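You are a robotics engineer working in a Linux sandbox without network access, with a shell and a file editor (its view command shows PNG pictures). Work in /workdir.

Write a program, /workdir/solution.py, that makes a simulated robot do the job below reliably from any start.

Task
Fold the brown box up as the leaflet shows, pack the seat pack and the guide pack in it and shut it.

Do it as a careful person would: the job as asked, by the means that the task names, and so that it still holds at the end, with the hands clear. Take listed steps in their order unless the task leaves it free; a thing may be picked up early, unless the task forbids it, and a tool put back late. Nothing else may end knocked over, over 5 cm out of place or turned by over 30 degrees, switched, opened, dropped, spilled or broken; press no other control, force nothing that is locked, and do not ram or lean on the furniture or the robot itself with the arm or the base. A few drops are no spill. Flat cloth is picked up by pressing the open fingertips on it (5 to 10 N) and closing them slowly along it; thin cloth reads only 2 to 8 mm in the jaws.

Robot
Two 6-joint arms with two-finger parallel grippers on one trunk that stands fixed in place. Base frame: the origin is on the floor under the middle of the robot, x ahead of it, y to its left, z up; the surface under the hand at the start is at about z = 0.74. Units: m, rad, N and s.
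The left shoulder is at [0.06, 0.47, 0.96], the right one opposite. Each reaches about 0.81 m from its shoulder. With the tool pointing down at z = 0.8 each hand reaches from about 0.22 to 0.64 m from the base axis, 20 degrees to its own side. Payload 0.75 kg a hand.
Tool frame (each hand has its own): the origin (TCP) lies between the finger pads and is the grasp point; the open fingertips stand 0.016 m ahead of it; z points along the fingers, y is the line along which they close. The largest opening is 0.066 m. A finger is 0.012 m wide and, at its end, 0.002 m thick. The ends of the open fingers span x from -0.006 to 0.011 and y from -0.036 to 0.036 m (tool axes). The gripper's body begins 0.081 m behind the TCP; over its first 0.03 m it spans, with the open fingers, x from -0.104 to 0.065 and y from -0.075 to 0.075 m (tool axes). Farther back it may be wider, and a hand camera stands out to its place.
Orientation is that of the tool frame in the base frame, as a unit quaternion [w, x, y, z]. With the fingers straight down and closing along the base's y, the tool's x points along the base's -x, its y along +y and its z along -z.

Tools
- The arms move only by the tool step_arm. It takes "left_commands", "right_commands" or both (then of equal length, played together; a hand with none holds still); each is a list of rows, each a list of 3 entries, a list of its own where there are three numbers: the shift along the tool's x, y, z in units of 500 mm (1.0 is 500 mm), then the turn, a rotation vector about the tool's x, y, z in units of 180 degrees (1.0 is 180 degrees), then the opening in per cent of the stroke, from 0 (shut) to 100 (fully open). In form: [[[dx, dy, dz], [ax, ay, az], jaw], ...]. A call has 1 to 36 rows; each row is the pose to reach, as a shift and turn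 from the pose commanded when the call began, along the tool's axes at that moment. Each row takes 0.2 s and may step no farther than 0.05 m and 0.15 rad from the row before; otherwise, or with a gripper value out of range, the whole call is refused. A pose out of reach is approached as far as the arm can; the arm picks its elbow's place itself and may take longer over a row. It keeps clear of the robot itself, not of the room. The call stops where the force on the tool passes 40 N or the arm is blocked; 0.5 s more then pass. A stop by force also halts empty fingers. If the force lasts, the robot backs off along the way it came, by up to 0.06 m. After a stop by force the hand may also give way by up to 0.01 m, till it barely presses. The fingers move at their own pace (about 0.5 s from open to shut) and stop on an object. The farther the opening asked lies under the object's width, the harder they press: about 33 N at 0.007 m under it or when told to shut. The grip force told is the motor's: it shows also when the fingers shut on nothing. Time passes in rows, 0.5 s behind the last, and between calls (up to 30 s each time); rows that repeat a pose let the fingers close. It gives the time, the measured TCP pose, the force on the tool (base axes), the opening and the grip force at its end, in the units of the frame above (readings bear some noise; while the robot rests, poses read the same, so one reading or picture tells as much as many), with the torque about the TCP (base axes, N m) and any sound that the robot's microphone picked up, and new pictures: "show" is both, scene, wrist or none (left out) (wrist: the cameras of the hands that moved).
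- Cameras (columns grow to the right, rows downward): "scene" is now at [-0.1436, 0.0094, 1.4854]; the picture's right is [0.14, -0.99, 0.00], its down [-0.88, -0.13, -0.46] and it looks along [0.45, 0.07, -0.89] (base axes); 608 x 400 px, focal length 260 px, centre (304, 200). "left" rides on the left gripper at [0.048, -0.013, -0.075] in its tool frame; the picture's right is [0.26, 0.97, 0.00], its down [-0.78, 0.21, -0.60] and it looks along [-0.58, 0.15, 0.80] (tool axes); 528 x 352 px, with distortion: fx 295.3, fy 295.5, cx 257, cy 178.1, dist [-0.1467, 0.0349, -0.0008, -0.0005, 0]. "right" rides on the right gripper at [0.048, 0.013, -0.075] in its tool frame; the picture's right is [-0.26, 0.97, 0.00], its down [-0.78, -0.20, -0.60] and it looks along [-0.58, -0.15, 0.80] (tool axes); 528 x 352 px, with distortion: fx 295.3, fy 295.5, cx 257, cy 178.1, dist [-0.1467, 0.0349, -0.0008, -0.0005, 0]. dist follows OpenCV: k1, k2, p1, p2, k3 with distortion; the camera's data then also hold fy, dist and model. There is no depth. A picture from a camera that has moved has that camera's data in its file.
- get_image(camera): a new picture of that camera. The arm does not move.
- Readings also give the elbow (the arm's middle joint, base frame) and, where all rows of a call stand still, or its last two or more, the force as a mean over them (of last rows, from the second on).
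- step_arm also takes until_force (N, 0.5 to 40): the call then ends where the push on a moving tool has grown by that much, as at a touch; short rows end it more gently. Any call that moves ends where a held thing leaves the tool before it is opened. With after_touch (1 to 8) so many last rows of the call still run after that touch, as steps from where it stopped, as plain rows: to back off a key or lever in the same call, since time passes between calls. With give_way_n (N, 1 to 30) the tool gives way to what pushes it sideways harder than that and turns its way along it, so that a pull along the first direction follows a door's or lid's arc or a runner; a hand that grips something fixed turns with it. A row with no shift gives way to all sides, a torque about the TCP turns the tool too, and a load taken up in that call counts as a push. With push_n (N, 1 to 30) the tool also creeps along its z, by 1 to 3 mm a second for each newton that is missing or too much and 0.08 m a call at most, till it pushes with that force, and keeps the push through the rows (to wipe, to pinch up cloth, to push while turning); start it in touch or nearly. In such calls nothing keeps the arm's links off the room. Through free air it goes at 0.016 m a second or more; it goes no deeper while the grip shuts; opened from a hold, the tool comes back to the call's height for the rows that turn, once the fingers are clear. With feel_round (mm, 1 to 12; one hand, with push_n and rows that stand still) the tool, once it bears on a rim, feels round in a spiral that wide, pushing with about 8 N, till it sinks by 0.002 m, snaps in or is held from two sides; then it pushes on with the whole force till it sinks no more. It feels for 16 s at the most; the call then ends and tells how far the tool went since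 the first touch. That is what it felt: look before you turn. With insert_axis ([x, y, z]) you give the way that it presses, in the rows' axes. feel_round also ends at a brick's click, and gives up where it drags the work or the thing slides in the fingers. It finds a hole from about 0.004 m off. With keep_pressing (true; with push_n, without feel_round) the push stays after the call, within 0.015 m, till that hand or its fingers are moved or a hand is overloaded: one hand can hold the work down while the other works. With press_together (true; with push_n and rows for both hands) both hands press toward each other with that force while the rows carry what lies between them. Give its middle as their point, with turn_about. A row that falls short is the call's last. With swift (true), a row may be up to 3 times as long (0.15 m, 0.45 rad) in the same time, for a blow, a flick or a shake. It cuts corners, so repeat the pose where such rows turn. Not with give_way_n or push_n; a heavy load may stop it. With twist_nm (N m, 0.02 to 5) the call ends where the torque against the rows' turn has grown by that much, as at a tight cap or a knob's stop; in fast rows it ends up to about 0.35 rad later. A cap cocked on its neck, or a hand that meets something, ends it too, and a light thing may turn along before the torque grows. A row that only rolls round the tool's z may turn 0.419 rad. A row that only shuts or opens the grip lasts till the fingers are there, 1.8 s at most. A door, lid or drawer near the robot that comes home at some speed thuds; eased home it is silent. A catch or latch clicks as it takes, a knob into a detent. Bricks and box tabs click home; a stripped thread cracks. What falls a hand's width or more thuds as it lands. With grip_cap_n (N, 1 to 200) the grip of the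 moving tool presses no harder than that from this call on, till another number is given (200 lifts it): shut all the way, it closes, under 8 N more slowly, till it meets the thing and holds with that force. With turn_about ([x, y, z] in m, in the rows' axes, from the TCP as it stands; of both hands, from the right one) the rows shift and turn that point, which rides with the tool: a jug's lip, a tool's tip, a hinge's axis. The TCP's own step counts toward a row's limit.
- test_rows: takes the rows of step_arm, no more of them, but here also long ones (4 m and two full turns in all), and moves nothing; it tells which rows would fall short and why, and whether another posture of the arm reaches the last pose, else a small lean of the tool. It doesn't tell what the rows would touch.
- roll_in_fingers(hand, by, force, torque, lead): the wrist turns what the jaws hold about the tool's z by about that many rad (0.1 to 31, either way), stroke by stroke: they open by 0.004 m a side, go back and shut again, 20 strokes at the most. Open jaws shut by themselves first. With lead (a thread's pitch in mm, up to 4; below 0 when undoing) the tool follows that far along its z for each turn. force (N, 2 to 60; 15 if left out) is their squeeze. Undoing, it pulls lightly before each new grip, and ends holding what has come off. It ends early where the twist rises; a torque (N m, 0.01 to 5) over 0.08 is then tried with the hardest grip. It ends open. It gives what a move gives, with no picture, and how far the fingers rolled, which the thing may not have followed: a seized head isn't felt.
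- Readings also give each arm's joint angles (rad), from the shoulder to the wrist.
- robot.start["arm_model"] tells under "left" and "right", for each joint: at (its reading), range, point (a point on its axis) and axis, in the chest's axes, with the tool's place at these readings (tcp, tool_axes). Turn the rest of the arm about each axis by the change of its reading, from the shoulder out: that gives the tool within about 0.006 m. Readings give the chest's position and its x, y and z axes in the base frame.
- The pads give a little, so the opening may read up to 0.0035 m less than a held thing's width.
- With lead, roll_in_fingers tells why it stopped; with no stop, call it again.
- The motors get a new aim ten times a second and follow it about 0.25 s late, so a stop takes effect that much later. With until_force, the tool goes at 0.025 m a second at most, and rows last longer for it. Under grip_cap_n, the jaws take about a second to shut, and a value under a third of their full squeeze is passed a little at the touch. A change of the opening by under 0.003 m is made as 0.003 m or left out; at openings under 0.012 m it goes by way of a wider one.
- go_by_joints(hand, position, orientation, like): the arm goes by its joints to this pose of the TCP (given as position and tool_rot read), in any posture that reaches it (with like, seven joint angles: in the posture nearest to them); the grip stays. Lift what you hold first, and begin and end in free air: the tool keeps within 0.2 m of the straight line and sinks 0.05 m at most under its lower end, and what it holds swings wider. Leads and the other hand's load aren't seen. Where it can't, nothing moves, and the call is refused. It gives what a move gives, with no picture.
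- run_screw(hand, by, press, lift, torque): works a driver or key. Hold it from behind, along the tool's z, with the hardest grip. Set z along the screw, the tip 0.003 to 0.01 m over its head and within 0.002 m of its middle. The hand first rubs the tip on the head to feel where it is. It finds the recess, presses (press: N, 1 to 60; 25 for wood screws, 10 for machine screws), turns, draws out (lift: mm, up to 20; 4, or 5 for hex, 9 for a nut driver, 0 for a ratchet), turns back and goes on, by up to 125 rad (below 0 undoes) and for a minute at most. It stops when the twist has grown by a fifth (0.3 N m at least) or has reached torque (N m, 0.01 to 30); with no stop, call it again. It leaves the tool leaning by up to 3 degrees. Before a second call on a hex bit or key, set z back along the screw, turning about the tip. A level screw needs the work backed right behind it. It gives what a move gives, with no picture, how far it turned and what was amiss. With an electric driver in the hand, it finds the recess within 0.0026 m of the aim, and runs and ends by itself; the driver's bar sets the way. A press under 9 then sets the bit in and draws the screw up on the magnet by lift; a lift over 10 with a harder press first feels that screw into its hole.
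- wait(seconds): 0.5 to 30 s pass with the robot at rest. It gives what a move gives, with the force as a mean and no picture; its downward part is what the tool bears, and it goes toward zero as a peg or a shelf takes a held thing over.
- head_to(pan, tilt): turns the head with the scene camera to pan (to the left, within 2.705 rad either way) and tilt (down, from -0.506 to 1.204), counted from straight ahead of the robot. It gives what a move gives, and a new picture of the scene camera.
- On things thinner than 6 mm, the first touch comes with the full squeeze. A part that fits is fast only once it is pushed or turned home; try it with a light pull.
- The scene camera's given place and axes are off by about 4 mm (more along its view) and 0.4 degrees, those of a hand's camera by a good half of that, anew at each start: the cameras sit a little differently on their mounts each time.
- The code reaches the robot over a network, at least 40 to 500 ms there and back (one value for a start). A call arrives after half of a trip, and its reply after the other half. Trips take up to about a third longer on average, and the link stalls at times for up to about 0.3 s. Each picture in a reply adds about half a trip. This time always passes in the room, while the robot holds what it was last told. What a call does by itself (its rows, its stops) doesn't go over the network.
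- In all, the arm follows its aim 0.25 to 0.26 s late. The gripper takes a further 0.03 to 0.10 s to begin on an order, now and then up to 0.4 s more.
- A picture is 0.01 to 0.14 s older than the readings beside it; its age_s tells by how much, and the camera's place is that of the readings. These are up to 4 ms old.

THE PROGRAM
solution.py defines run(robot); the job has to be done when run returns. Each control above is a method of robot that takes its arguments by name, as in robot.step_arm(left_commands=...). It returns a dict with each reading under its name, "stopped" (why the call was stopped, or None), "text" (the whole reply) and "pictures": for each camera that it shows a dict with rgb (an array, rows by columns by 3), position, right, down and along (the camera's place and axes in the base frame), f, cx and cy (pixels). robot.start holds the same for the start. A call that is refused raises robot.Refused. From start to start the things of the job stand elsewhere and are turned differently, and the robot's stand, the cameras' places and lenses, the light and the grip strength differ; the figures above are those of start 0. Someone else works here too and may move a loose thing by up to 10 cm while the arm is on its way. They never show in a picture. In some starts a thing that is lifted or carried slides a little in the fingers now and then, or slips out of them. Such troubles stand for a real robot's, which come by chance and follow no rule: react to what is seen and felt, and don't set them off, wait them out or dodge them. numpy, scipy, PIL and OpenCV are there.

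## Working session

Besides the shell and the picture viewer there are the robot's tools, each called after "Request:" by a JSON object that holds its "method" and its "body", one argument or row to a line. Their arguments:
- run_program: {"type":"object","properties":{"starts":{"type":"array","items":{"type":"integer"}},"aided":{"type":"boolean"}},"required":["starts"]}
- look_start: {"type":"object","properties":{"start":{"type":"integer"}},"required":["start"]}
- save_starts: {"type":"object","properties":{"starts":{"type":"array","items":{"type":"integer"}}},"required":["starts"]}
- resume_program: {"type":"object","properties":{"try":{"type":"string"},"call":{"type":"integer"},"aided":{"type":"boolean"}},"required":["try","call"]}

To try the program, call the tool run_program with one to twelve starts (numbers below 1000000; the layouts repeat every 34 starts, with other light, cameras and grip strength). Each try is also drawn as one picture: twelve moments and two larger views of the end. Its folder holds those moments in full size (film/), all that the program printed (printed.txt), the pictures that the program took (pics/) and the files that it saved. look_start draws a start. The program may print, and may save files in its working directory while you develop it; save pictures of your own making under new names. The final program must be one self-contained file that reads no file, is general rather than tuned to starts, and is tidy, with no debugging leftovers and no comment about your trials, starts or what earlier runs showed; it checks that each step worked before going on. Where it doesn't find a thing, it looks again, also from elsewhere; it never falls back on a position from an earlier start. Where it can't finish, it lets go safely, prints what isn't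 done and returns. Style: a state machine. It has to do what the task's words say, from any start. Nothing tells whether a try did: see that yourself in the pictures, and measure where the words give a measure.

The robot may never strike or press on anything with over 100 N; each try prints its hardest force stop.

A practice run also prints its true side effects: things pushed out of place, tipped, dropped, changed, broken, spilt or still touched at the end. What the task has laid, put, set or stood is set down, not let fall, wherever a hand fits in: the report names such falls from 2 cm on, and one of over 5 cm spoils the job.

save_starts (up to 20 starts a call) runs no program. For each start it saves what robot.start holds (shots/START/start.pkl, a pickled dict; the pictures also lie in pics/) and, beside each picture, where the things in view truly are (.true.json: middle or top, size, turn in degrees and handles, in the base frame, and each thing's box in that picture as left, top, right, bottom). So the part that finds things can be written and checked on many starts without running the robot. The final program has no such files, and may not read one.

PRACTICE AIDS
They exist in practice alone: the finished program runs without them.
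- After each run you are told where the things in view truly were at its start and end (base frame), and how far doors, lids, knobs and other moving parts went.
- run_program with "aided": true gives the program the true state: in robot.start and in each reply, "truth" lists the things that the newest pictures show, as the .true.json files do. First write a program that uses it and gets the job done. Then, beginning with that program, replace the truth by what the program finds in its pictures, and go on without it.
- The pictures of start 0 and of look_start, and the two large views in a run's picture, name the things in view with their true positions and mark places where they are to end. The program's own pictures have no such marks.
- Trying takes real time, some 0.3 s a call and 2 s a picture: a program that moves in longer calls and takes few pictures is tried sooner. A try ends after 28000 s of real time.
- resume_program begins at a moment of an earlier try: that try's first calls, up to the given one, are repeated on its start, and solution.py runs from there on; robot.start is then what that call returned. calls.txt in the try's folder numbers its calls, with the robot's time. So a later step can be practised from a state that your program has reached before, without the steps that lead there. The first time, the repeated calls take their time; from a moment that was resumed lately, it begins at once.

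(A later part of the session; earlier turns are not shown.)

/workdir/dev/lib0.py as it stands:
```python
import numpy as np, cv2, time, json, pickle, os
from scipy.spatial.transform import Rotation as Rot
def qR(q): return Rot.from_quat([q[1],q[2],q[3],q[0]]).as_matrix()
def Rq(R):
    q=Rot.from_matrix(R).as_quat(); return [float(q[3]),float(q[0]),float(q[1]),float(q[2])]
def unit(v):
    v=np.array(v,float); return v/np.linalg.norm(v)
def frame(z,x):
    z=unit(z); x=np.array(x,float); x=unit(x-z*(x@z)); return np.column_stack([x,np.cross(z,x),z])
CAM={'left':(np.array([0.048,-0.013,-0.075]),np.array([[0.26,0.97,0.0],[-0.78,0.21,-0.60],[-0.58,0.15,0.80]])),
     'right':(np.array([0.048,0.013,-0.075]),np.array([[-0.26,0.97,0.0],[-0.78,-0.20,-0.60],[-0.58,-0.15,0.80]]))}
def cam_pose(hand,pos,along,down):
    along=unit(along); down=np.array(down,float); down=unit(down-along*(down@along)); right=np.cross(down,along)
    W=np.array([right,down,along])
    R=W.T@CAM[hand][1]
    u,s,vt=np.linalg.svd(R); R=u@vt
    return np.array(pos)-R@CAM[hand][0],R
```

Request:
{"method": "run_program", "body": {
  "starts": [13],
  "aided": true
}}

```text
start 13: the program ran to its end; ended at 20 s after 22 calls; force stops 0; side effects: none; picture: runs/003_start13/film.png
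truly, at the start (base frame, m): brown box middle [0.391, -0.258, 0.741], turned -176.0 degrees; seat pack middle [0.336, 0.17, 0.752], turned -169.0 degrees; brown box inside top [0.392, -0.26, 0.743], turned -176.0 degrees; guide pack middle [0.488, 0.155, 0.75], turned 20.0 degrees; brown box left side middle [0.494, -0.25, 0.741], turned to 0.0 degrees (shut 90.0, open 0.0); brown box left back ear middle [0.501, -0.343, 0.741], turned to 0.0 degrees (shut 90.0, open 0.0); brown box back wall middle [0.399, -0.351, 0.741], turned to -0.0 degrees (shut 90.0, open 0.0); leaflet middle [0.675, -0.272, 0.873], turned -88.0 degrees; brown box left front ear middle [0.487, -0.155, 0.741], turned to -0.0 degrees (shut 90.0, open 0.0); brown box front wall middle [0.384, -0.165, 0.741], turned to -0.0 degrees (shut 90.0, open 0.0); brown box wall top middle [0.383, -0.14, 0.741], turned to -0.0 degrees (shut 90.0, open 0.0); brown box left lid wing middle [0.498, -0.434, 0.741], turned to 0.0 degrees (shut 90.0, open 0.0); brown box right side middle [0.289, -0.266, 0.741], turned to 0.0 degrees (shut 90.0, open 0.0); brown box lid middle [0.405, -0.439, 0.741], turned to 0.0 degrees (shut 90.0, open 0.0); brown box inner wall middle [0.381, -0.116, 0.741], turned to 0.0 degrees (shut 90.0, open 0.0); brown box right back ear middle [0.296, -0.358, 0.741], turned to 0.0 degrees (shut 90.0, open 0.0)
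truly, at the end (base frame, m): brown box middle [0.391, -0.258, 0.741], turned -176.0 degrees; seat pack middle [0.336, 0.17, 0.752], turned -169.0 degrees; brown box inside top [0.392, -0.26, 0.743], turned -176.0 degrees; guide pack middle [0.488, 0.155, 0.75], turned 20.0 degrees; brown box right lid wing middle [0.313, -0.449, 0.741], turned to 0.0 degrees (shut 90.0, open 0.0); brown box lid middle [0.405, -0.439, 0.741], turned to 0.0 degrees (shut 90.0, open 0.0); brown box lid flap middle [0.412, -0.522, 0.741], turned to 0.0 degrees (shut 90.0, open 0.0); brown box back wall middle [0.399, -0.351, 0.741], turned to -0.0 degrees (shut 90.0, open 0.0); brown box right back ear middle [0.296, -0.358, 0.741], turned to 0.0 degrees (shut 90.0, open 0.0); brown box left lid wing middle [0.498, -0.434, 0.741], turned to 0.0 degrees (shut 90.0, open 0.0); brown box left back ear middle [0.501, -0.343, 0.741], turned to 0.0 degrees (shut 90.0, open 0.0); brown box right side middle [0.289, -0.266, 0.741], turned to 0.0 degrees (shut 90.0, open 0.0); brown box left side middle [0.494, -0.25, 0.741], turned to 0.0 degrees (shut 90.0, open 0.0); brown box front wall middle [0.384, -0.165, 0.741], turned to -0.0 degrees (shut 90.0, open 0.0); brown box right front ear middle [0.282, -0.171, 0.741], turned to -0.0 degrees (shut 90.0, open 0.0); brown box wall top middle [0.383, -0.14, 0.741], turned to -0.0 degrees (shut 90.0, open 0.0)
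truly, parts that move: brown box left side turns from 90 (shut) to 0 (open) degrees: 0 at the start, 0 to 0 on the way, 0 at the end; brown box left back ear turns from 90 (shut) to 0 (open) degrees: 0 at the start, 0 to 0 on the way, 0 at the end; brown box back wall turns from 90 (shut) to 0 (open) degrees: -0 at the start, -0 to -0 on the way, -0 at the end; brown box left front ear turns from 90 (shut) to 0 (open) degrees: -0 at the start, -0 to -0 on the way, -0 at the end; brown box front wall turns from 90 (shut) to 0 (open) degrees: -0 at the start, -0 to -0 on the way, -0 at the end; brown box wall top turns from 90 (shut) to 0 (open) degrees: -0 at the start, -0 to -0 on the way, -0 at the end; brown box left lid wing turns from 90 (shut) to 0 (open) degrees: 0 at the start, 0 to 0 on the way, 0 at the end; brown box right side turns from 90 (shut) to 0 (open) degrees: 0 at the start, 0 to 0 on the way, 0 at the end
size': [0.06, 0.046, 0.02], 'yaw': 20.0, 'tilt': 0, 'foot_top_z': [0.74, 0.76]}
{'name': 'brown box right lid wing', 'centre': [0.313, -0.449, 0.741], 'handles': [[0.302, -0.459, 0.741]], 'moves': 'turns', 'axis': [-0.08, 1.0, 0.0], 'pivot': [0.328, -0.445, 0.741], 'now': 0.0, 'shut_open': [90.0, 0.0]}
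{'name': 'brown box lid', 'centre': [0.405, -0.439, 0.741], 'moves': 'turns', 'axis': [-1.0, -0.08, 0.0], 'pivot': [0.4, -0.372, 0.741], 'now': 0.0, 'shut_open': [90.0, 0.0]}
{'name': 'brown box lid flap', 'centre': [0.412, -0.522, 0.741], 'handles': [[0.412, -0.532, 0.741]], 'moves': 'turns', 'axis': [-1.0, -0.08, 0.0], 'pivot': [0.41, -0.505, 0.741], 'now': 0.0, 'shut_open': [90.0, 0.0]}
{'name': 'brown box back wall', 'centre': [0.399, -0.351, 0.741], 'moves': 'turns', 'axis': [-1.0, -0.08, 0.0], 'pivot': [0.397, -0.329, 0.741], 'now': -0.0, 'shut_open': [90.0, 0.0]}
{'name': 'brown box right back ear', 'centre': [0.296, -0.358, 0.741], 'handles': [[0.301, -0.376, 0.741]], 'moves': 'turns', 'axis': [-1.0, -0.08, 0.0], 'pivot': [0.293, -0.334, 0.741], 'now': 0.0, 'shut_open': [90.0, 0.0]}
{'name': 'brown box left lid wing', 'centre': [0.498, -0.434, 0.741], 'handles': [[0.51, -0.443, 0.741]], 'moves': 'turns', 'axis': [0.08, -1.0, 0.0], 'pivot': [0.482, -0.433, 0.741], 'now': 0.0, 'shut_open': [90.0, 0.0]}
{'name': 'brown box left back ear', 'centre': [0.501, -0.343, 0.741], 'handles': [[0.494, -0.361, 0.741]], 'moves': 'turns', 'axis': [-1.0, -0.08, 0.0], 'pivot': [0.5, -0.318, 0.741], 'now': 0.0, 'shut_open': [90.0, 0.0]}
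{'name': 'brown box right side', 'centre': [0.289, -0.266, 0.741], 'moves': 'turns', 'axis': [-0.08, 1.0, 0.0], 'pivot': [0.31, -0.264, 0.741], 'now': 0.0, 'shut_open': [90.0, 0.0]}
{'name': 'brown box left side', 'centre': [0.494, -0.25, 0.741], 'moves': 'turns', 'axis': [0.08, -1.0, 0.0], 'pivot': [0.473, -0.252, 0.741], 'now': 0.0, 'shut_open': [90.0, 0.0]}
{'name': 'brown box front wall', 'centre': [0.384, -0.165, 0.741], 'moves': 'turns', 'axis': [1.0, 0.08, 0.0], 'pivot': [0.386, -0.187, 0.741], 'now': -0.0, 'shut_open': [90.0, 0.0]}
{'name': 'brown box right front ear', 'centre': [0.282, -0.171, 0.741], 'handles': [[0.284, -0.15, 0.741]], 'moves': 'turns', 'axis': [1.0, 0.08, 0.0], 'pivot': [0.283, -0.198, 0.741], 'now': -0.0, 'shut_open': [90.0, 0.0]}
{'name': 'brown box wall top', 'centre': [0.383, -0.14, 0.741], 'moves': 'turns', 'axis': [1.0, 0.08, 0.0], 'pivot': [0.383, -0.144, 0.741], 'now': -0.0, 'shut_open': [90.0, 0.0]}
```

```bash
cd /workdir; ls -R runs/003_start13 | head -70; cut -c1-250 runs/003_start13/printed.txt | head -90; cat runs/003_start13/calls.txt | cut -c1-200
```

```text
runs/003_start13:
calls.txt
film
film.png
pics
printed.txt
solution.py

runs/003_start13/film:
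00_0s.png
01_0s.png
02_5s.png
03_5s.png
04_5s.png
05_11s.png
06_11s.png
07_17s.png
08_17s.png
09_17s.png
10_20s.png
11_20s.png

runs/003_start13/pics:
000_left.json
000_left.png
000_right.json
000_right.png
000_scene.json
000_scene.png
003_right.json
003_right.png
007_right.json
007_right.png
009_right.json
009_right.png
011_right.json
011_right.png
014_right.json
014_right.png
016_right.json
016_right.png
018_right.json
018_right.png
021_right.json
021_right.png
023_right.json
023_right.png
025_right.json
025_right.png
/workdir/runs/003_start13 ['.link', 'solution.py', 'printed.txt', 'pics']
dict_keys(['stopped', 'text', 'time_s', 'left_position', 'left_tool_rot', 'left_contact_force', 'left_moment', 'left_width', 'left_gripper_force', 'left_joint angles', 'left_elbow', 'right_position', 'right_tool_rot', 'right_contact_force', 'right_mo
{'name': 'brown box', 'centre': [0.391, -0.258, 0.741], 'size': [0.163, 0.143, 0.003], 'yaw': -176.0, 'tilt': 0, 'foot_top_z': [0.74, 0.743]}
{'name': 'seat pack', 'centre': [0.336, 0.17, 0.752], 'size': [0.078, 0.042, 0.024], 'yaw': -169.0, 'tilt': 0, 'foot_top_z': [0.74, 0.764]}
{'name': 'brown box inside', 'top': [0.392, -0.26, 0.743], 'size': [0.136, 0.106], 'yaw': -176.0}
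{'name': 'guide pack', 'centre': [0.488, 0.155, 0.75], 'size': [0.06, 0.046, 0.02], 'yaw': 20.0, 'tilt': 0, 'foot_top_z': [0.74, 0.76]}
{'name': 'brown box left side', 'centre': [0.494, -0.25, 0.741], 'moves': 'turns', 'axis': [0.08, -1.0, 0.0], 'pivot': [0.473, -0.252, 0.741], 'now': 0.0, 'shut_open': [90.0, 0.0]}
{'name': 'brown box left back ear', 'centre': [0.501, -0.343, 0.741], 'handles': [[0.494, -0.361, 0.741]], 'moves': 'turns', 'axis': [-1.0, -0.08, 0.0], 'pivot': [0.5, -0.318, 0.741], 'now': 0.0, 'shut_open': [90.0, 0.0]}
{'name': 'brown box back wall', 'centre': [0.399, -0.351, 0.741], 'moves': 'turns', 'axis': [-1.0, -0.08, 0.0], 'pivot': [0.397, -0.329, 0.741], 'now': -0.0, 'shut_open': [90.0, 0.0]}
{'name': 'leaflet', 'centre': [0.675, -0.272, 0.873], 'size': [0.42, 0.193, 0.265], 'yaw': -88.0, 'tilt': 0, 'foot_top_z': [0.74, 1.005]}
{'name': 'brown box left front ear', 'centre': [0.487, -0.155, 0.741], 'handles': [[0.477, -0.135, 0.741]], 'moves': 'turns', 'axis': [1.0, 0.08, 0.0], 'pivot': [0.49, -0.182, 0.741], 'now': -0.0, 'shut_open': [90.0, 0.0]}
{'name': 'brown box front wall', 'centre': [0.384, -0.165, 0.741], 'moves': 'turns', 'axis': [1.0, 0.08, 0.0], 'pivot': [0.386, -0.187, 0.741], 'now': -0.0, 'shut_open': [90.0, 0.0]}
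{'name': 'brown box wall top', 'centre': [0.383, -0.14, 0.741], 'moves': 'turns', 'axis': [1.0, 0.08, 0.0], 'pivot': [0.383, -0.144, 0.741], 'now': -0.0, 'shut_open': [90.0, 0.0]}
{'name': 'brown box left lid wing', 'centre': [0.498, -0.434, 0.741], 'handles': [[0.51, -0.443, 0.741]], 'moves': 'turns', 'axis': [0.08, -1.0, 0.0], 'pivot': [0.482, -0.433, 0.741], 'now': 0.0, 'shut_open': [90.0, 0.0]}
{'name': 'brown box right side', 'centre': [0.289, -0.266, 0.741], 'moves': 'turns', 'axis': [-0.08, 1.0, 0.0], 'pivot': [0.31, -0.264, 0.741], 'now': 0.0, 'shut_open': [90.0, 0.0]}
{'name': 'brown box lid', 'centre': [0.405, -0.439, 0.741], 'moves': 'turns', 'axis': [-1.0, -0.08, 0.0], 'pivot': [0.4, -0.372, 0.741], 'now': 0.0, 'shut_open': [90.0, 0.0]}
{'name': 'brown box inner wall', 'centre': [0.381, -0.116, 0.741], 'handles': [[0.38, -0.103, 0.741]], 'moves': 'turns', 'axis': [1.0, 0.08, 0.0], 'pivot': [0.382, -0.137, 0.741], 'now': 0.0, 'shut_open': [90.0, 0.0]}
{'name': 'brown box right back ear', 'centre': [0.296, -0.358, 0.741], 'handles': [[0.301, -0.376, 0.741]], 'moves': 'turns', 'axis': [-1.0, -0.08, 0.0], 'pivot': [0.293, -0.334, 0.741], 'now': 0.0, 'shut_open': [90.0, 0.0]}
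time_s: 1.9
left_position: [0.3004, 0.2985, 0.9931]
left_tool_rot: [-0.01, 0.001, 1.0, 0.007]
left_contact_force: [10.5, -9.1, 3.6]
left_moment: [0.22, 0.27, 0.01]
left_width: 0.066
left_gripper_force: 0.0
left_joint angles: [0.62, -0.164, 0.0, 1.981, 0.002, 1.351, 0.616]
left_elbow: [0.0679, 0.464, 1.2659]
right_position: [0.4539, -0.2758, 0.9782]
right_tool_rot: [-0.007, 0.0, 1.0, -0.002]
right_contact_force: [-2.4, -0.4, -1.4]
right_moment: [0.04, -0.31, -0.02]
right_width: 0.066
right_gripper_force: 0.1
right_joint angles: [0.456, 0.302, 0.0, 1.438, 0.003, 1.415, 0.456]
right_elbow: [0.191, -0.406, 1.229]
chest position: [-0.0, -0.0, 0.9601]
chest axes: [[1.0, 0.0, 0.0], [0.0, 1.0, 0.0], [0.0, 0.0, 1.0]]
head pan, tilt: [0.091, 0.812]
time_s: 3.2
left_position: [0.2998, 0.2991, 0.9927]
left_tool_rot: [-0.01, 0.001, 1.0, 0.007]
left_contact_force: [10.3, -8.7, 4.1]
left_moment: [0.24, 0.31, 0.02]
left_width: 0.066
left_gripper_force: 0.0
left_joint angles: [0.618, -0.168, 0.0, 1.984, 0.002, 1.349, 0.616]
left_elbow: [0.0671, 0.4651, 1.2661]
right_position: [0.4871, -0.2733, 0.9748]
right_tool_rot: [0.128, -0.124, 0.984, -0.023]
right_contact_force: [18.8, 9.0, 2.7]
right_moment: [-0.01, 0.3, -0.13]
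right_width: 0.066
right_gripper_force: 0.0
right_joint angles: [0.489, 0.255, 0.0, 1.543, -0.15, 1.124, 0.288]
right_elbow: [0.178, -0.4069, 1.2351]
chest position: [-0.0, -0.0, 0.9601]
chest axes: [[1.0, 0.0, 0.0], [0.0, 1.0, 0.0], [0.0, 0.0, 1.0]]
head pan, tilt: [0.091, 0.812]
refused it found no way there; nothing moved
time_s: 5.4
left_position: [0.2996, 0.2994, 0.9925]
left_tool_rot: [-0.01, 0.001, 1.0, 0.007]
left_contact_force: [10.3, -7.8, 2.6]
left_moment: [0.23, 0.24, 0.01]
left_width: 0.066
left_gripper_force: 0.1
left_joint angles: [0.618, -0.168, 0.0, 1.986, 0.002, 1.349, 0.616]
left_elbow: [0.0671, 0.4651, 1.2661]
right_position: [0.6013, -0.2723, 0.9604]
right_tool_rot: [0.144, -0.127, 0.981, -0.022]
right_contact_force: [-23.4, -9.3, -6.0]
right_moment: [0.05, -0.27, 0.03]
right_width: 0.066
right_gripper_force: 0.1
right_joint angles: [0.391, 0.623, 0.0, 1.005, -0.124, 1.248, 0.157]
right_elbow: [0.2669, -0.3849, 1.169]
chest position: [-0.0, -0.0, 0.9601]
chest axes: [[1.0, 0.0, 0.0], [0.0, 1.0, 0.0], [0.0, 0.0, 1.0]]
head pan, tilt: [0.091, 0.812]
time_s: 7.2
left_position: [0.2995, 0.2996, 0.9924]
left_tool_rot: [-0.01, 0.001, 1.0, 0.007]
left_contact_force: [7.7, -6.0, 1.8]
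left_moment: [0.22, 0.24, 0.04]
left_width: 0.066
left_gripper_force: 0.0
left_joint angles: [0.618, -0.169, 0.0, 1.988, 0.002, 1.349, 0.614]
left_elbow: [0.0671, 0.4651, 1.2661]
right_position: [0.6045, -0.3916, 0.9442]
right_tool_rot: [0.129, -0.127, 0.983, -0.022]
1 1.9 s go_by_joints
2 3.2 s go_by_joints
3 3.5 s get_image
4 5.4 s go_by_joints
5 5.7 s get_image
6 7.2 s go_by_joints
7 7.4 s get_image
8 9.0 s go_by_joints
9 9.3 s get_image
10 10.8 s go_by_joints
11 11.0 s get_image
12 12.4 s go_by_joints
13 12.6 s get_image
14 14.8 s go_by_joints
15 15.0 s get_image
16 16.5 s go_by_joints
17 16.8 s get_image
18 18.2 s go_by_joints
19 18.4 s get_image
20 19.9 s go_by_joints
21 20.1 s get_image
```

```bash
cd /workdir; cat > dev/mont.py <<'EOF'
import sys
from PIL import Image, ImageDraw
def mont(files,out,cols=2,scale=1.0):
    ims=[Image.open(f).convert('RGB') for f in files]
    w=int(max(i.width for i in ims)*scale);h=int(max(i.height for i in ims)*scale)
    M=Image.new('RGB',(w*cols,h*((len(ims)+cols-1)//cols)))
    for k,i in enumerate(ims):
        i=i.resize((int(i.width*scale),int(i.height*scale)),Image.BICUBIC)
        ImageDraw.Draw(i).text((3,3),files[k].split('/')[-1],fill=(255,0,0))
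        M.paste(i,(w*(k%cols),h*(k//cols)))
    M.save(out)
if __name__=='__main__':
    mont(sys.argv[4:],sys.argv[1],int(sys.argv[2]),float(sys.argv[3]))
EOF
python3 -c "
from PIL import Image
import sys; sys.path.insert(0,'dev')
from mont import mont
fs=[]
for n in ['003','007','009','011','014','016']:
    Image.open(f'runs/003_start13/pics/{n}_right.png').rotate(180).save(f'/tmp/r{n}.png'); fs.append(f'/tmp/r{n}.png')
mont(fs,'/tmp/a.png',2,1.7)
mont([f'runs/003_start13/pics/{n}_right.png' for n in ['018','021','023','025']],'/tmp/b.png',2,1.6)
"
```

```text
(no output)
```

View /tmp/a.png

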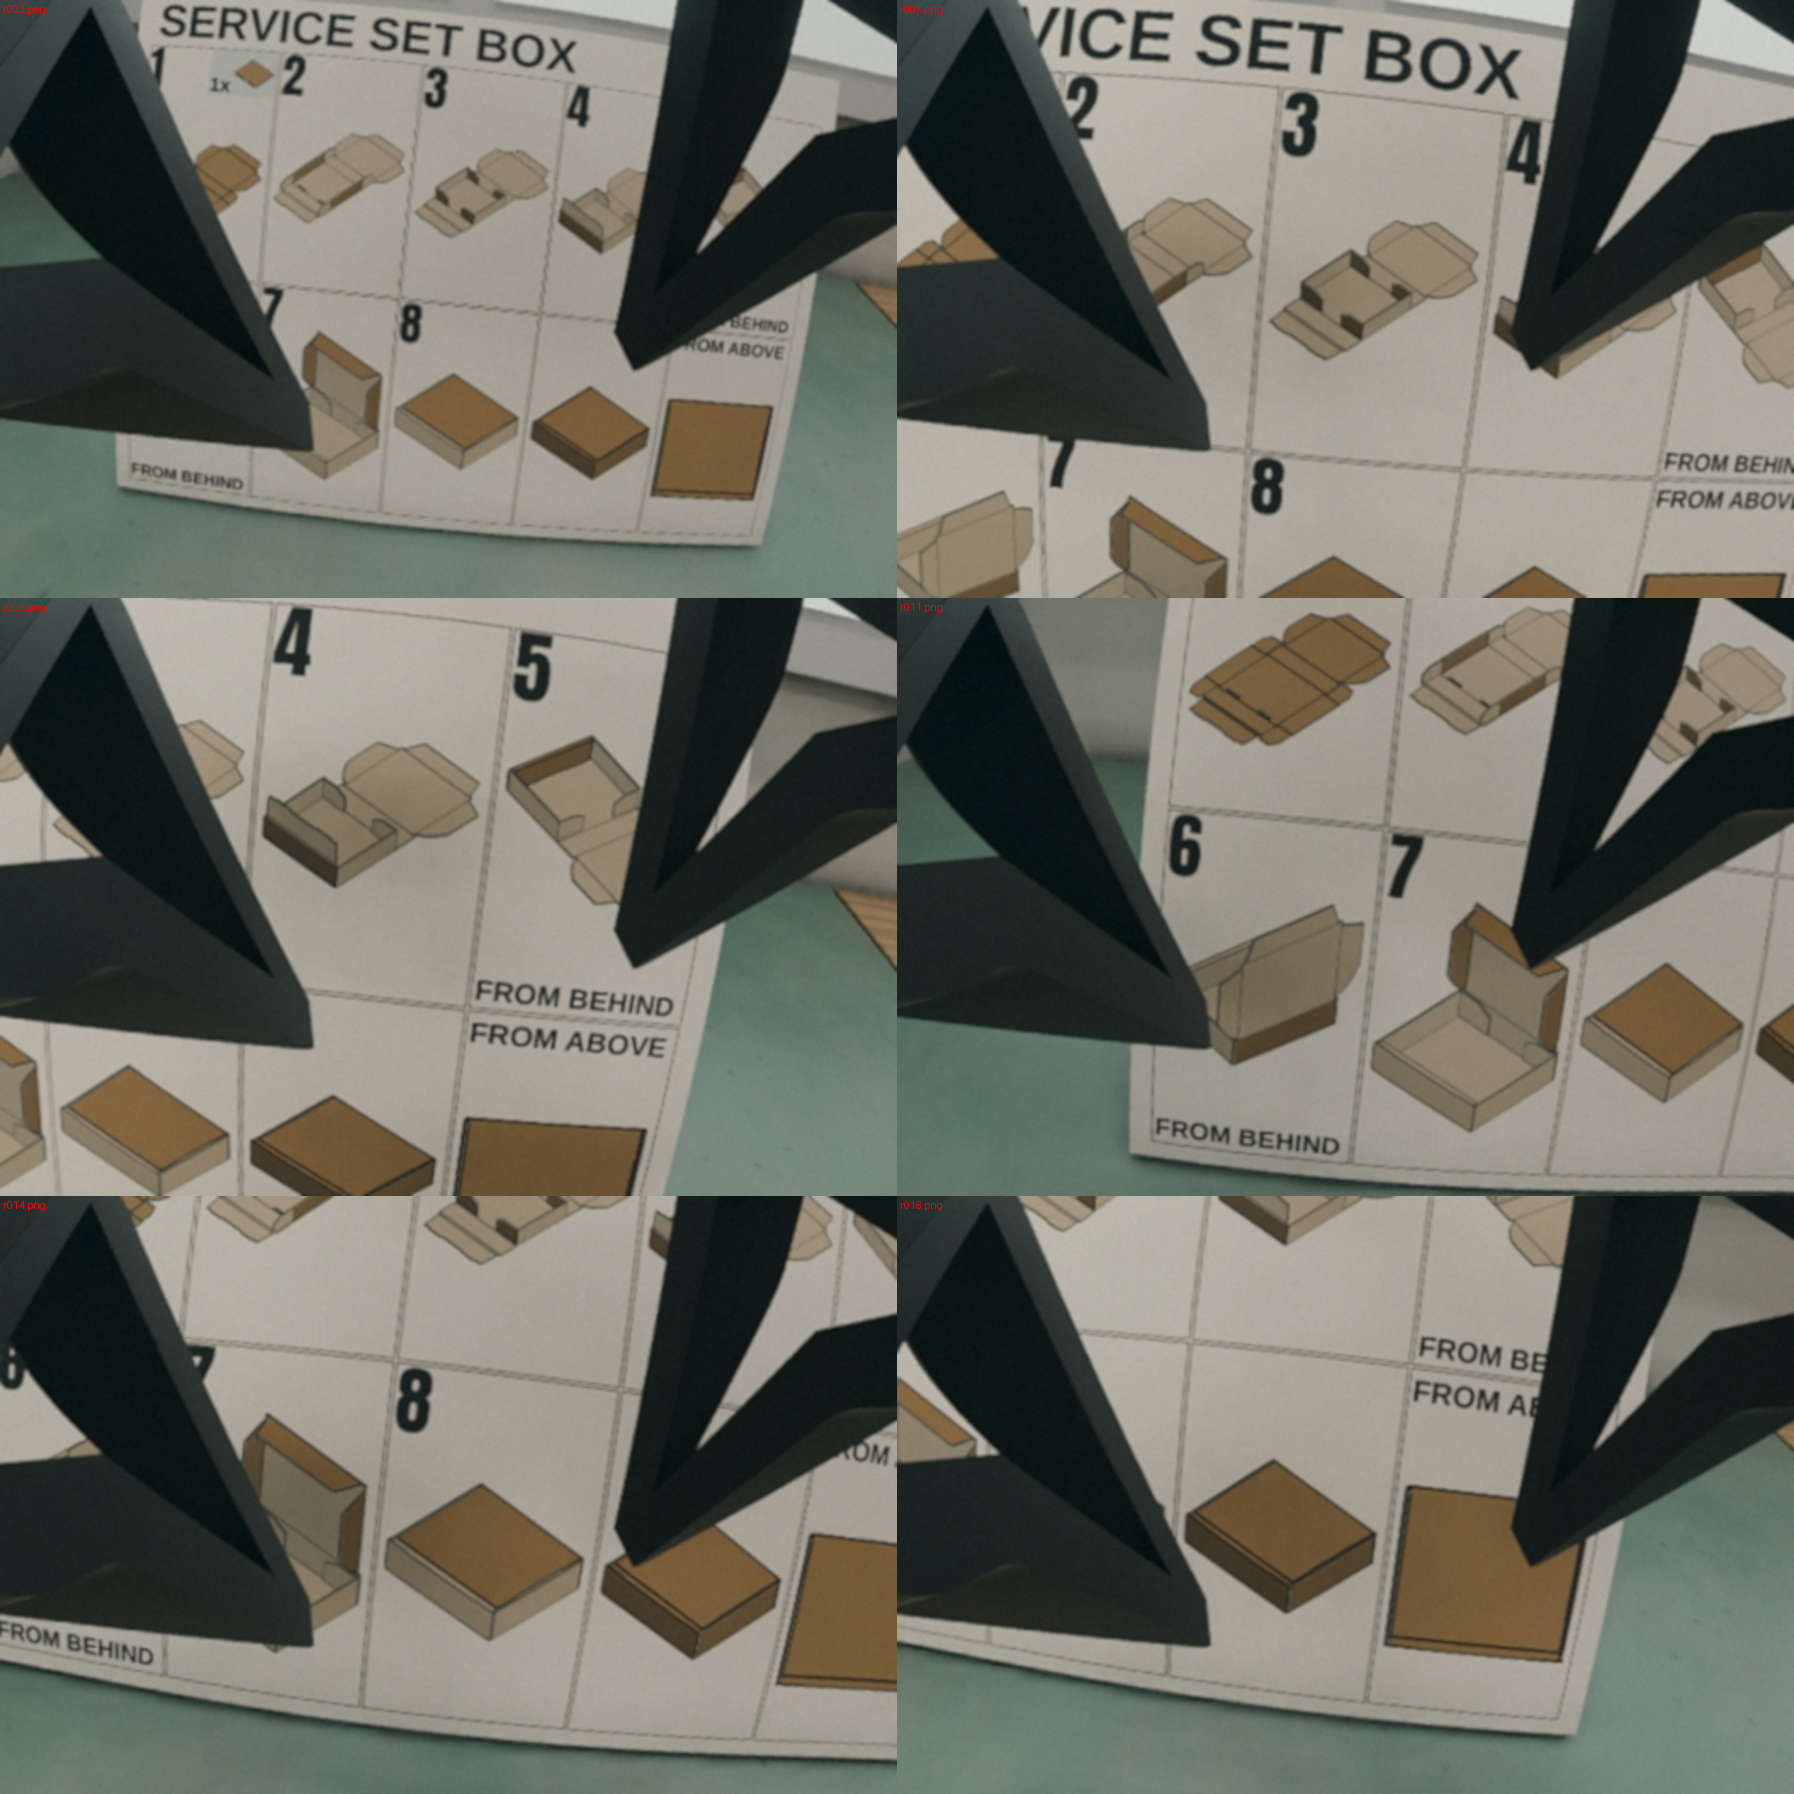

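View /tmp/b.png

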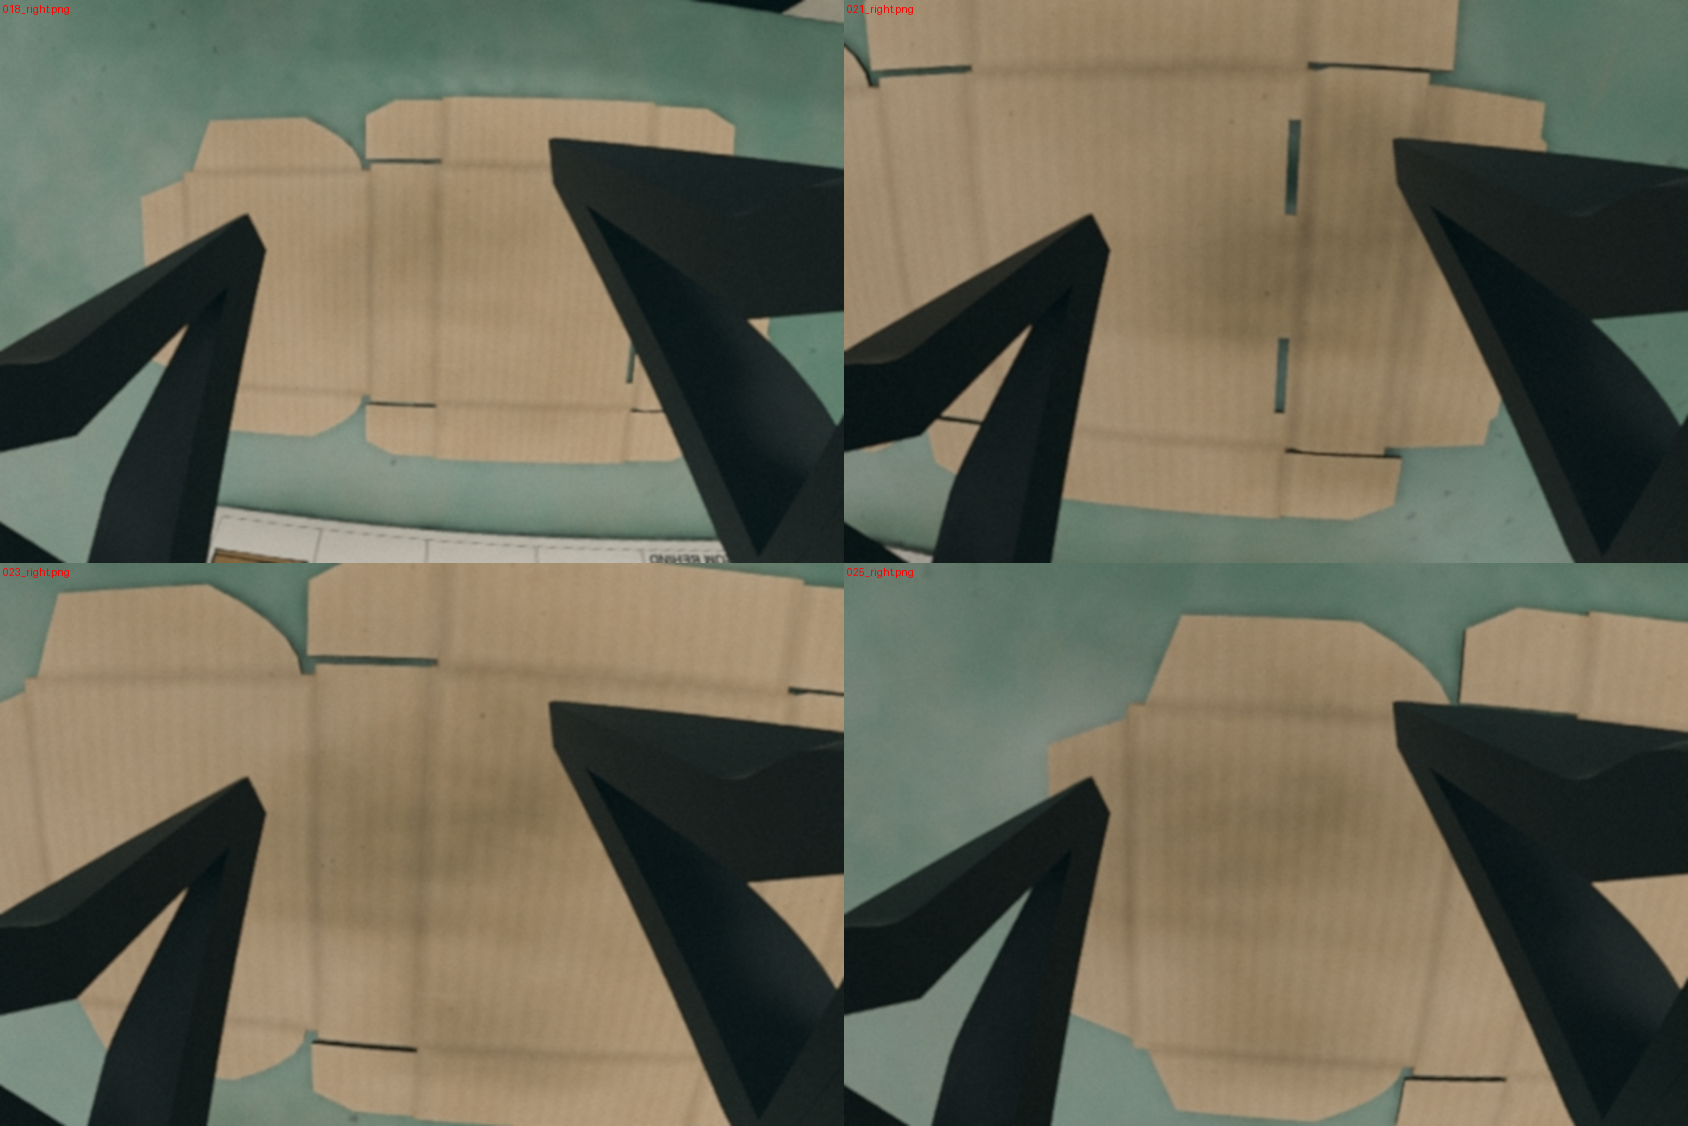

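```bash
cd /workdir; python3 -c "
import numpy, scipy, cv2, PIL; print(numpy.__version__, scipy.__version__, cv2.__version__, PIL.__version__)
for m in ['matplotlib','mujoco','numba','sklearn','skimage','torch']:
    try: __import__(m); print(m,'yes')
    except Exception as e: print(m,'no')
"; which gcc g++ cc; free -g
cat >> dev/lib0.py <<'EOF'
HANDS=('left','right')
class Log:
    """wraps the robot: records calls and replies"""
    def __init__(s,robot):
        s.robot=robot; s.start=robot.start; s.Refused=robot.Refused; s.f=open('log.pkl','wb'); s.n=0; s.tag=''
        pickle.dump(('start',{},robot.start,''),s.f); s.f.flush()
    def __getattr__(s,name):
        fn=getattr(s.robot,name)
        def call(**k):
            r=fn(**k); s.n+=1
            pickle.dump((name,k,r,s.tag),s.f); s.f.flush()
            return r
        return call
class Bot:
    def __init__(s,robot):
        s.r=Log(robot); s.last=robot.start
        s.cmd={h:s.meas(h) for h in HANDS}; s.jaw={h:100. for h in HANDS}
    def meas(s,h): return np.array(s.last[h+'_position']),qR(s.last[h+'_tool_rot'])
    def go(s,h,p,R,**k):
        s.last=s.r.go_by_joints(hand=h,position=[float(v) for v in p],orientation=Rq(R),**k); s.cmd[h]=(np.array(p,float),R); return s.last
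    def rows(s,paths,**k):
        """paths: hand -> list of (p,R,jaw), absolute, one per row"""
        n=max(len(v) for v in paths.values())
        for a in range(0,n,36):
            kw=dict(k); new={}
            for h,P in paths.items():
                P=(list(P)+[P[-1]]*(n-len(P)))[a:a+36]
                p0,R0=s.cmd[h]
                kw[h+'_commands']=[[(R0.T@(p-p0)/0.5).tolist(),(Rot.from_matrix(R0.T@R).as_rotvec()/np.pi).tolist(),float(j)] for p,R,j in P]
                new[h]=P[-1]
            s.last=s.r.step_arm(**kw)
            for h,(p,R,j) in new.items(): s.cmd[h]=(np.array(p,float),R); s.jaw[h]=j
            if s.last['stopped']: print('STOP',s.last['stopped']); break
        return s.last
    def line(s,h,p,R=None,jaw=None,step=0.03,turn=0.12,start=None):
        p0,R0,j0=start or (*s.cmd[h],s.jaw[h])
        p=np.array(p,float); R=R0 if R is None else R; jaw=j0 if jaw is None else jaw
        rv=Rot.from_matrix(R0.T@R).as_rotvec()
        n=max(1,int(np.ceil(max(np.linalg.norm(p-p0)/step,np.linalg.norm(rv)/turn))))
        return [(p0+(p-p0)*i/n,R0@Rot.from_rotvec(rv*i/n).as_matrix(),j0+(jaw-j0)*i/n) for i in range(1,n+1)]
    def move(s,h,p,R=None,jaw=None,step=0.03,turn=0.12,**k):
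        return s.rows({h:s.line(h,p,R,jaw,step,turn)},**k)
    def rep(s,h,tag=''):
        p,R=s.meas(h); pc,Rc=s.cmd[h]
        print(tag,h,'t',s.last['time_s'],'p',p.round(4),'meas-cmd mm',((p-pc)*1e3).round(1),'deg',np.degrees(Rot.from_matrix(R@Rc.T).as_rotvec()).round(1),'F',s.last[h+'_contact_force'],'M',s.last[h+'_moment'],'w',s.last[h+'_width'])
def Rz(a): return Rot.from_euler('z',a,degrees=True).as_matrix()
def Rx(a): return Rot.from_euler('x',a,degrees=True).as_matrix()
def Ry(a): return Rot.from_euler('y',a,degrees=True).as_matrix()
DOWN=frame([0,0,-1],[-1,0,0])
np.set_printoptions(suppress=True,linewidth=200)
EOF
cat dev/lib0.py > solution.py; cat >> solution.py <<'EOF'
def run(robot):
    b=Bot(robot); r=b.r
    c=np.array([0.433,-0.099,0.743]); c=c+[0,-0.04,0]
    park={'left':[0.25,0.38,1.05],'right':[0.25,-0.42,1.05]}
    for h in HANDS: b.go(h,park[h],DOWN); b.rep(h,'park')
    r.get_image(camera='scene')
    rng=np.random.default_rng(1)
    for h in HANDS:
        k=0
        for yaw in ([0,-40,-90,-140,-90,-20,30,70,0,0,-60,-110,-60,20] if h=='left' else [0,40,90,140,90,20,-30,-70,0,0,60,110,60,-20]):
            R=Rot.from_rotvec(np.radians(rng.uniform(-20,20,3)*[1,1,0])).as_matrix()@Rz(yaw)@Ry(12)@DOWN
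            along=R@CAM[h][1][2]; d=rng.uniform(0.22,0.32)
            aim=R@unit(CAM[h][1][2]-0.15*CAM[h][1][1])
            p=c-aim*d-R@CAM[h][0]
            if p[2]<0.80: p[2]=0.80
            p[0]=min(p[0],0.52)
            k+=1
            b.move(h,p,R,jaw=100 if k%4==1 else 0); b.rep(h,'view')
            r.get_image(camera=h)
        b.move(h,b.cmd[h][0]+[0,0,0.1]); b.move(h,park[h],DOWN); b.rep(h,'park')
        for i in range(3):
            b.last=r.wait(seconds=1); b.rep(h,'wait')
    print(b.last['text'])
    print(r.test_rows(left_commands=[[[0,0,0],[0,0,0],50]])['text'])
    print(r.test_rows(left_commands=[[[-2,0,0],[0,0,0],50]]))
EOF
```

```text
2.3.5 1.16.1 4.12.0 12.3.0
matplotlib no
mujoco yes
numba no
sklearn no
skimage no
torch no
               total        used        free      shared  buff/cache   available
Mem:               3           0           3           0           0           3
Swap:              0           0           0
which: no gcc in (/usr/local/sbin:/usr/local/bin:/usr/sbin:/usr/bin:/sbin:/bin)
which: no g++ in (/usr/local/sbin:/usr/local/bin:/usr/sbin:/usr/bin:/sbin:/bin)
which: no cc in (/usr/local/sbin:/usr/local/bin:/usr/sbin:/usr/bin:/sbin:/bin)
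```

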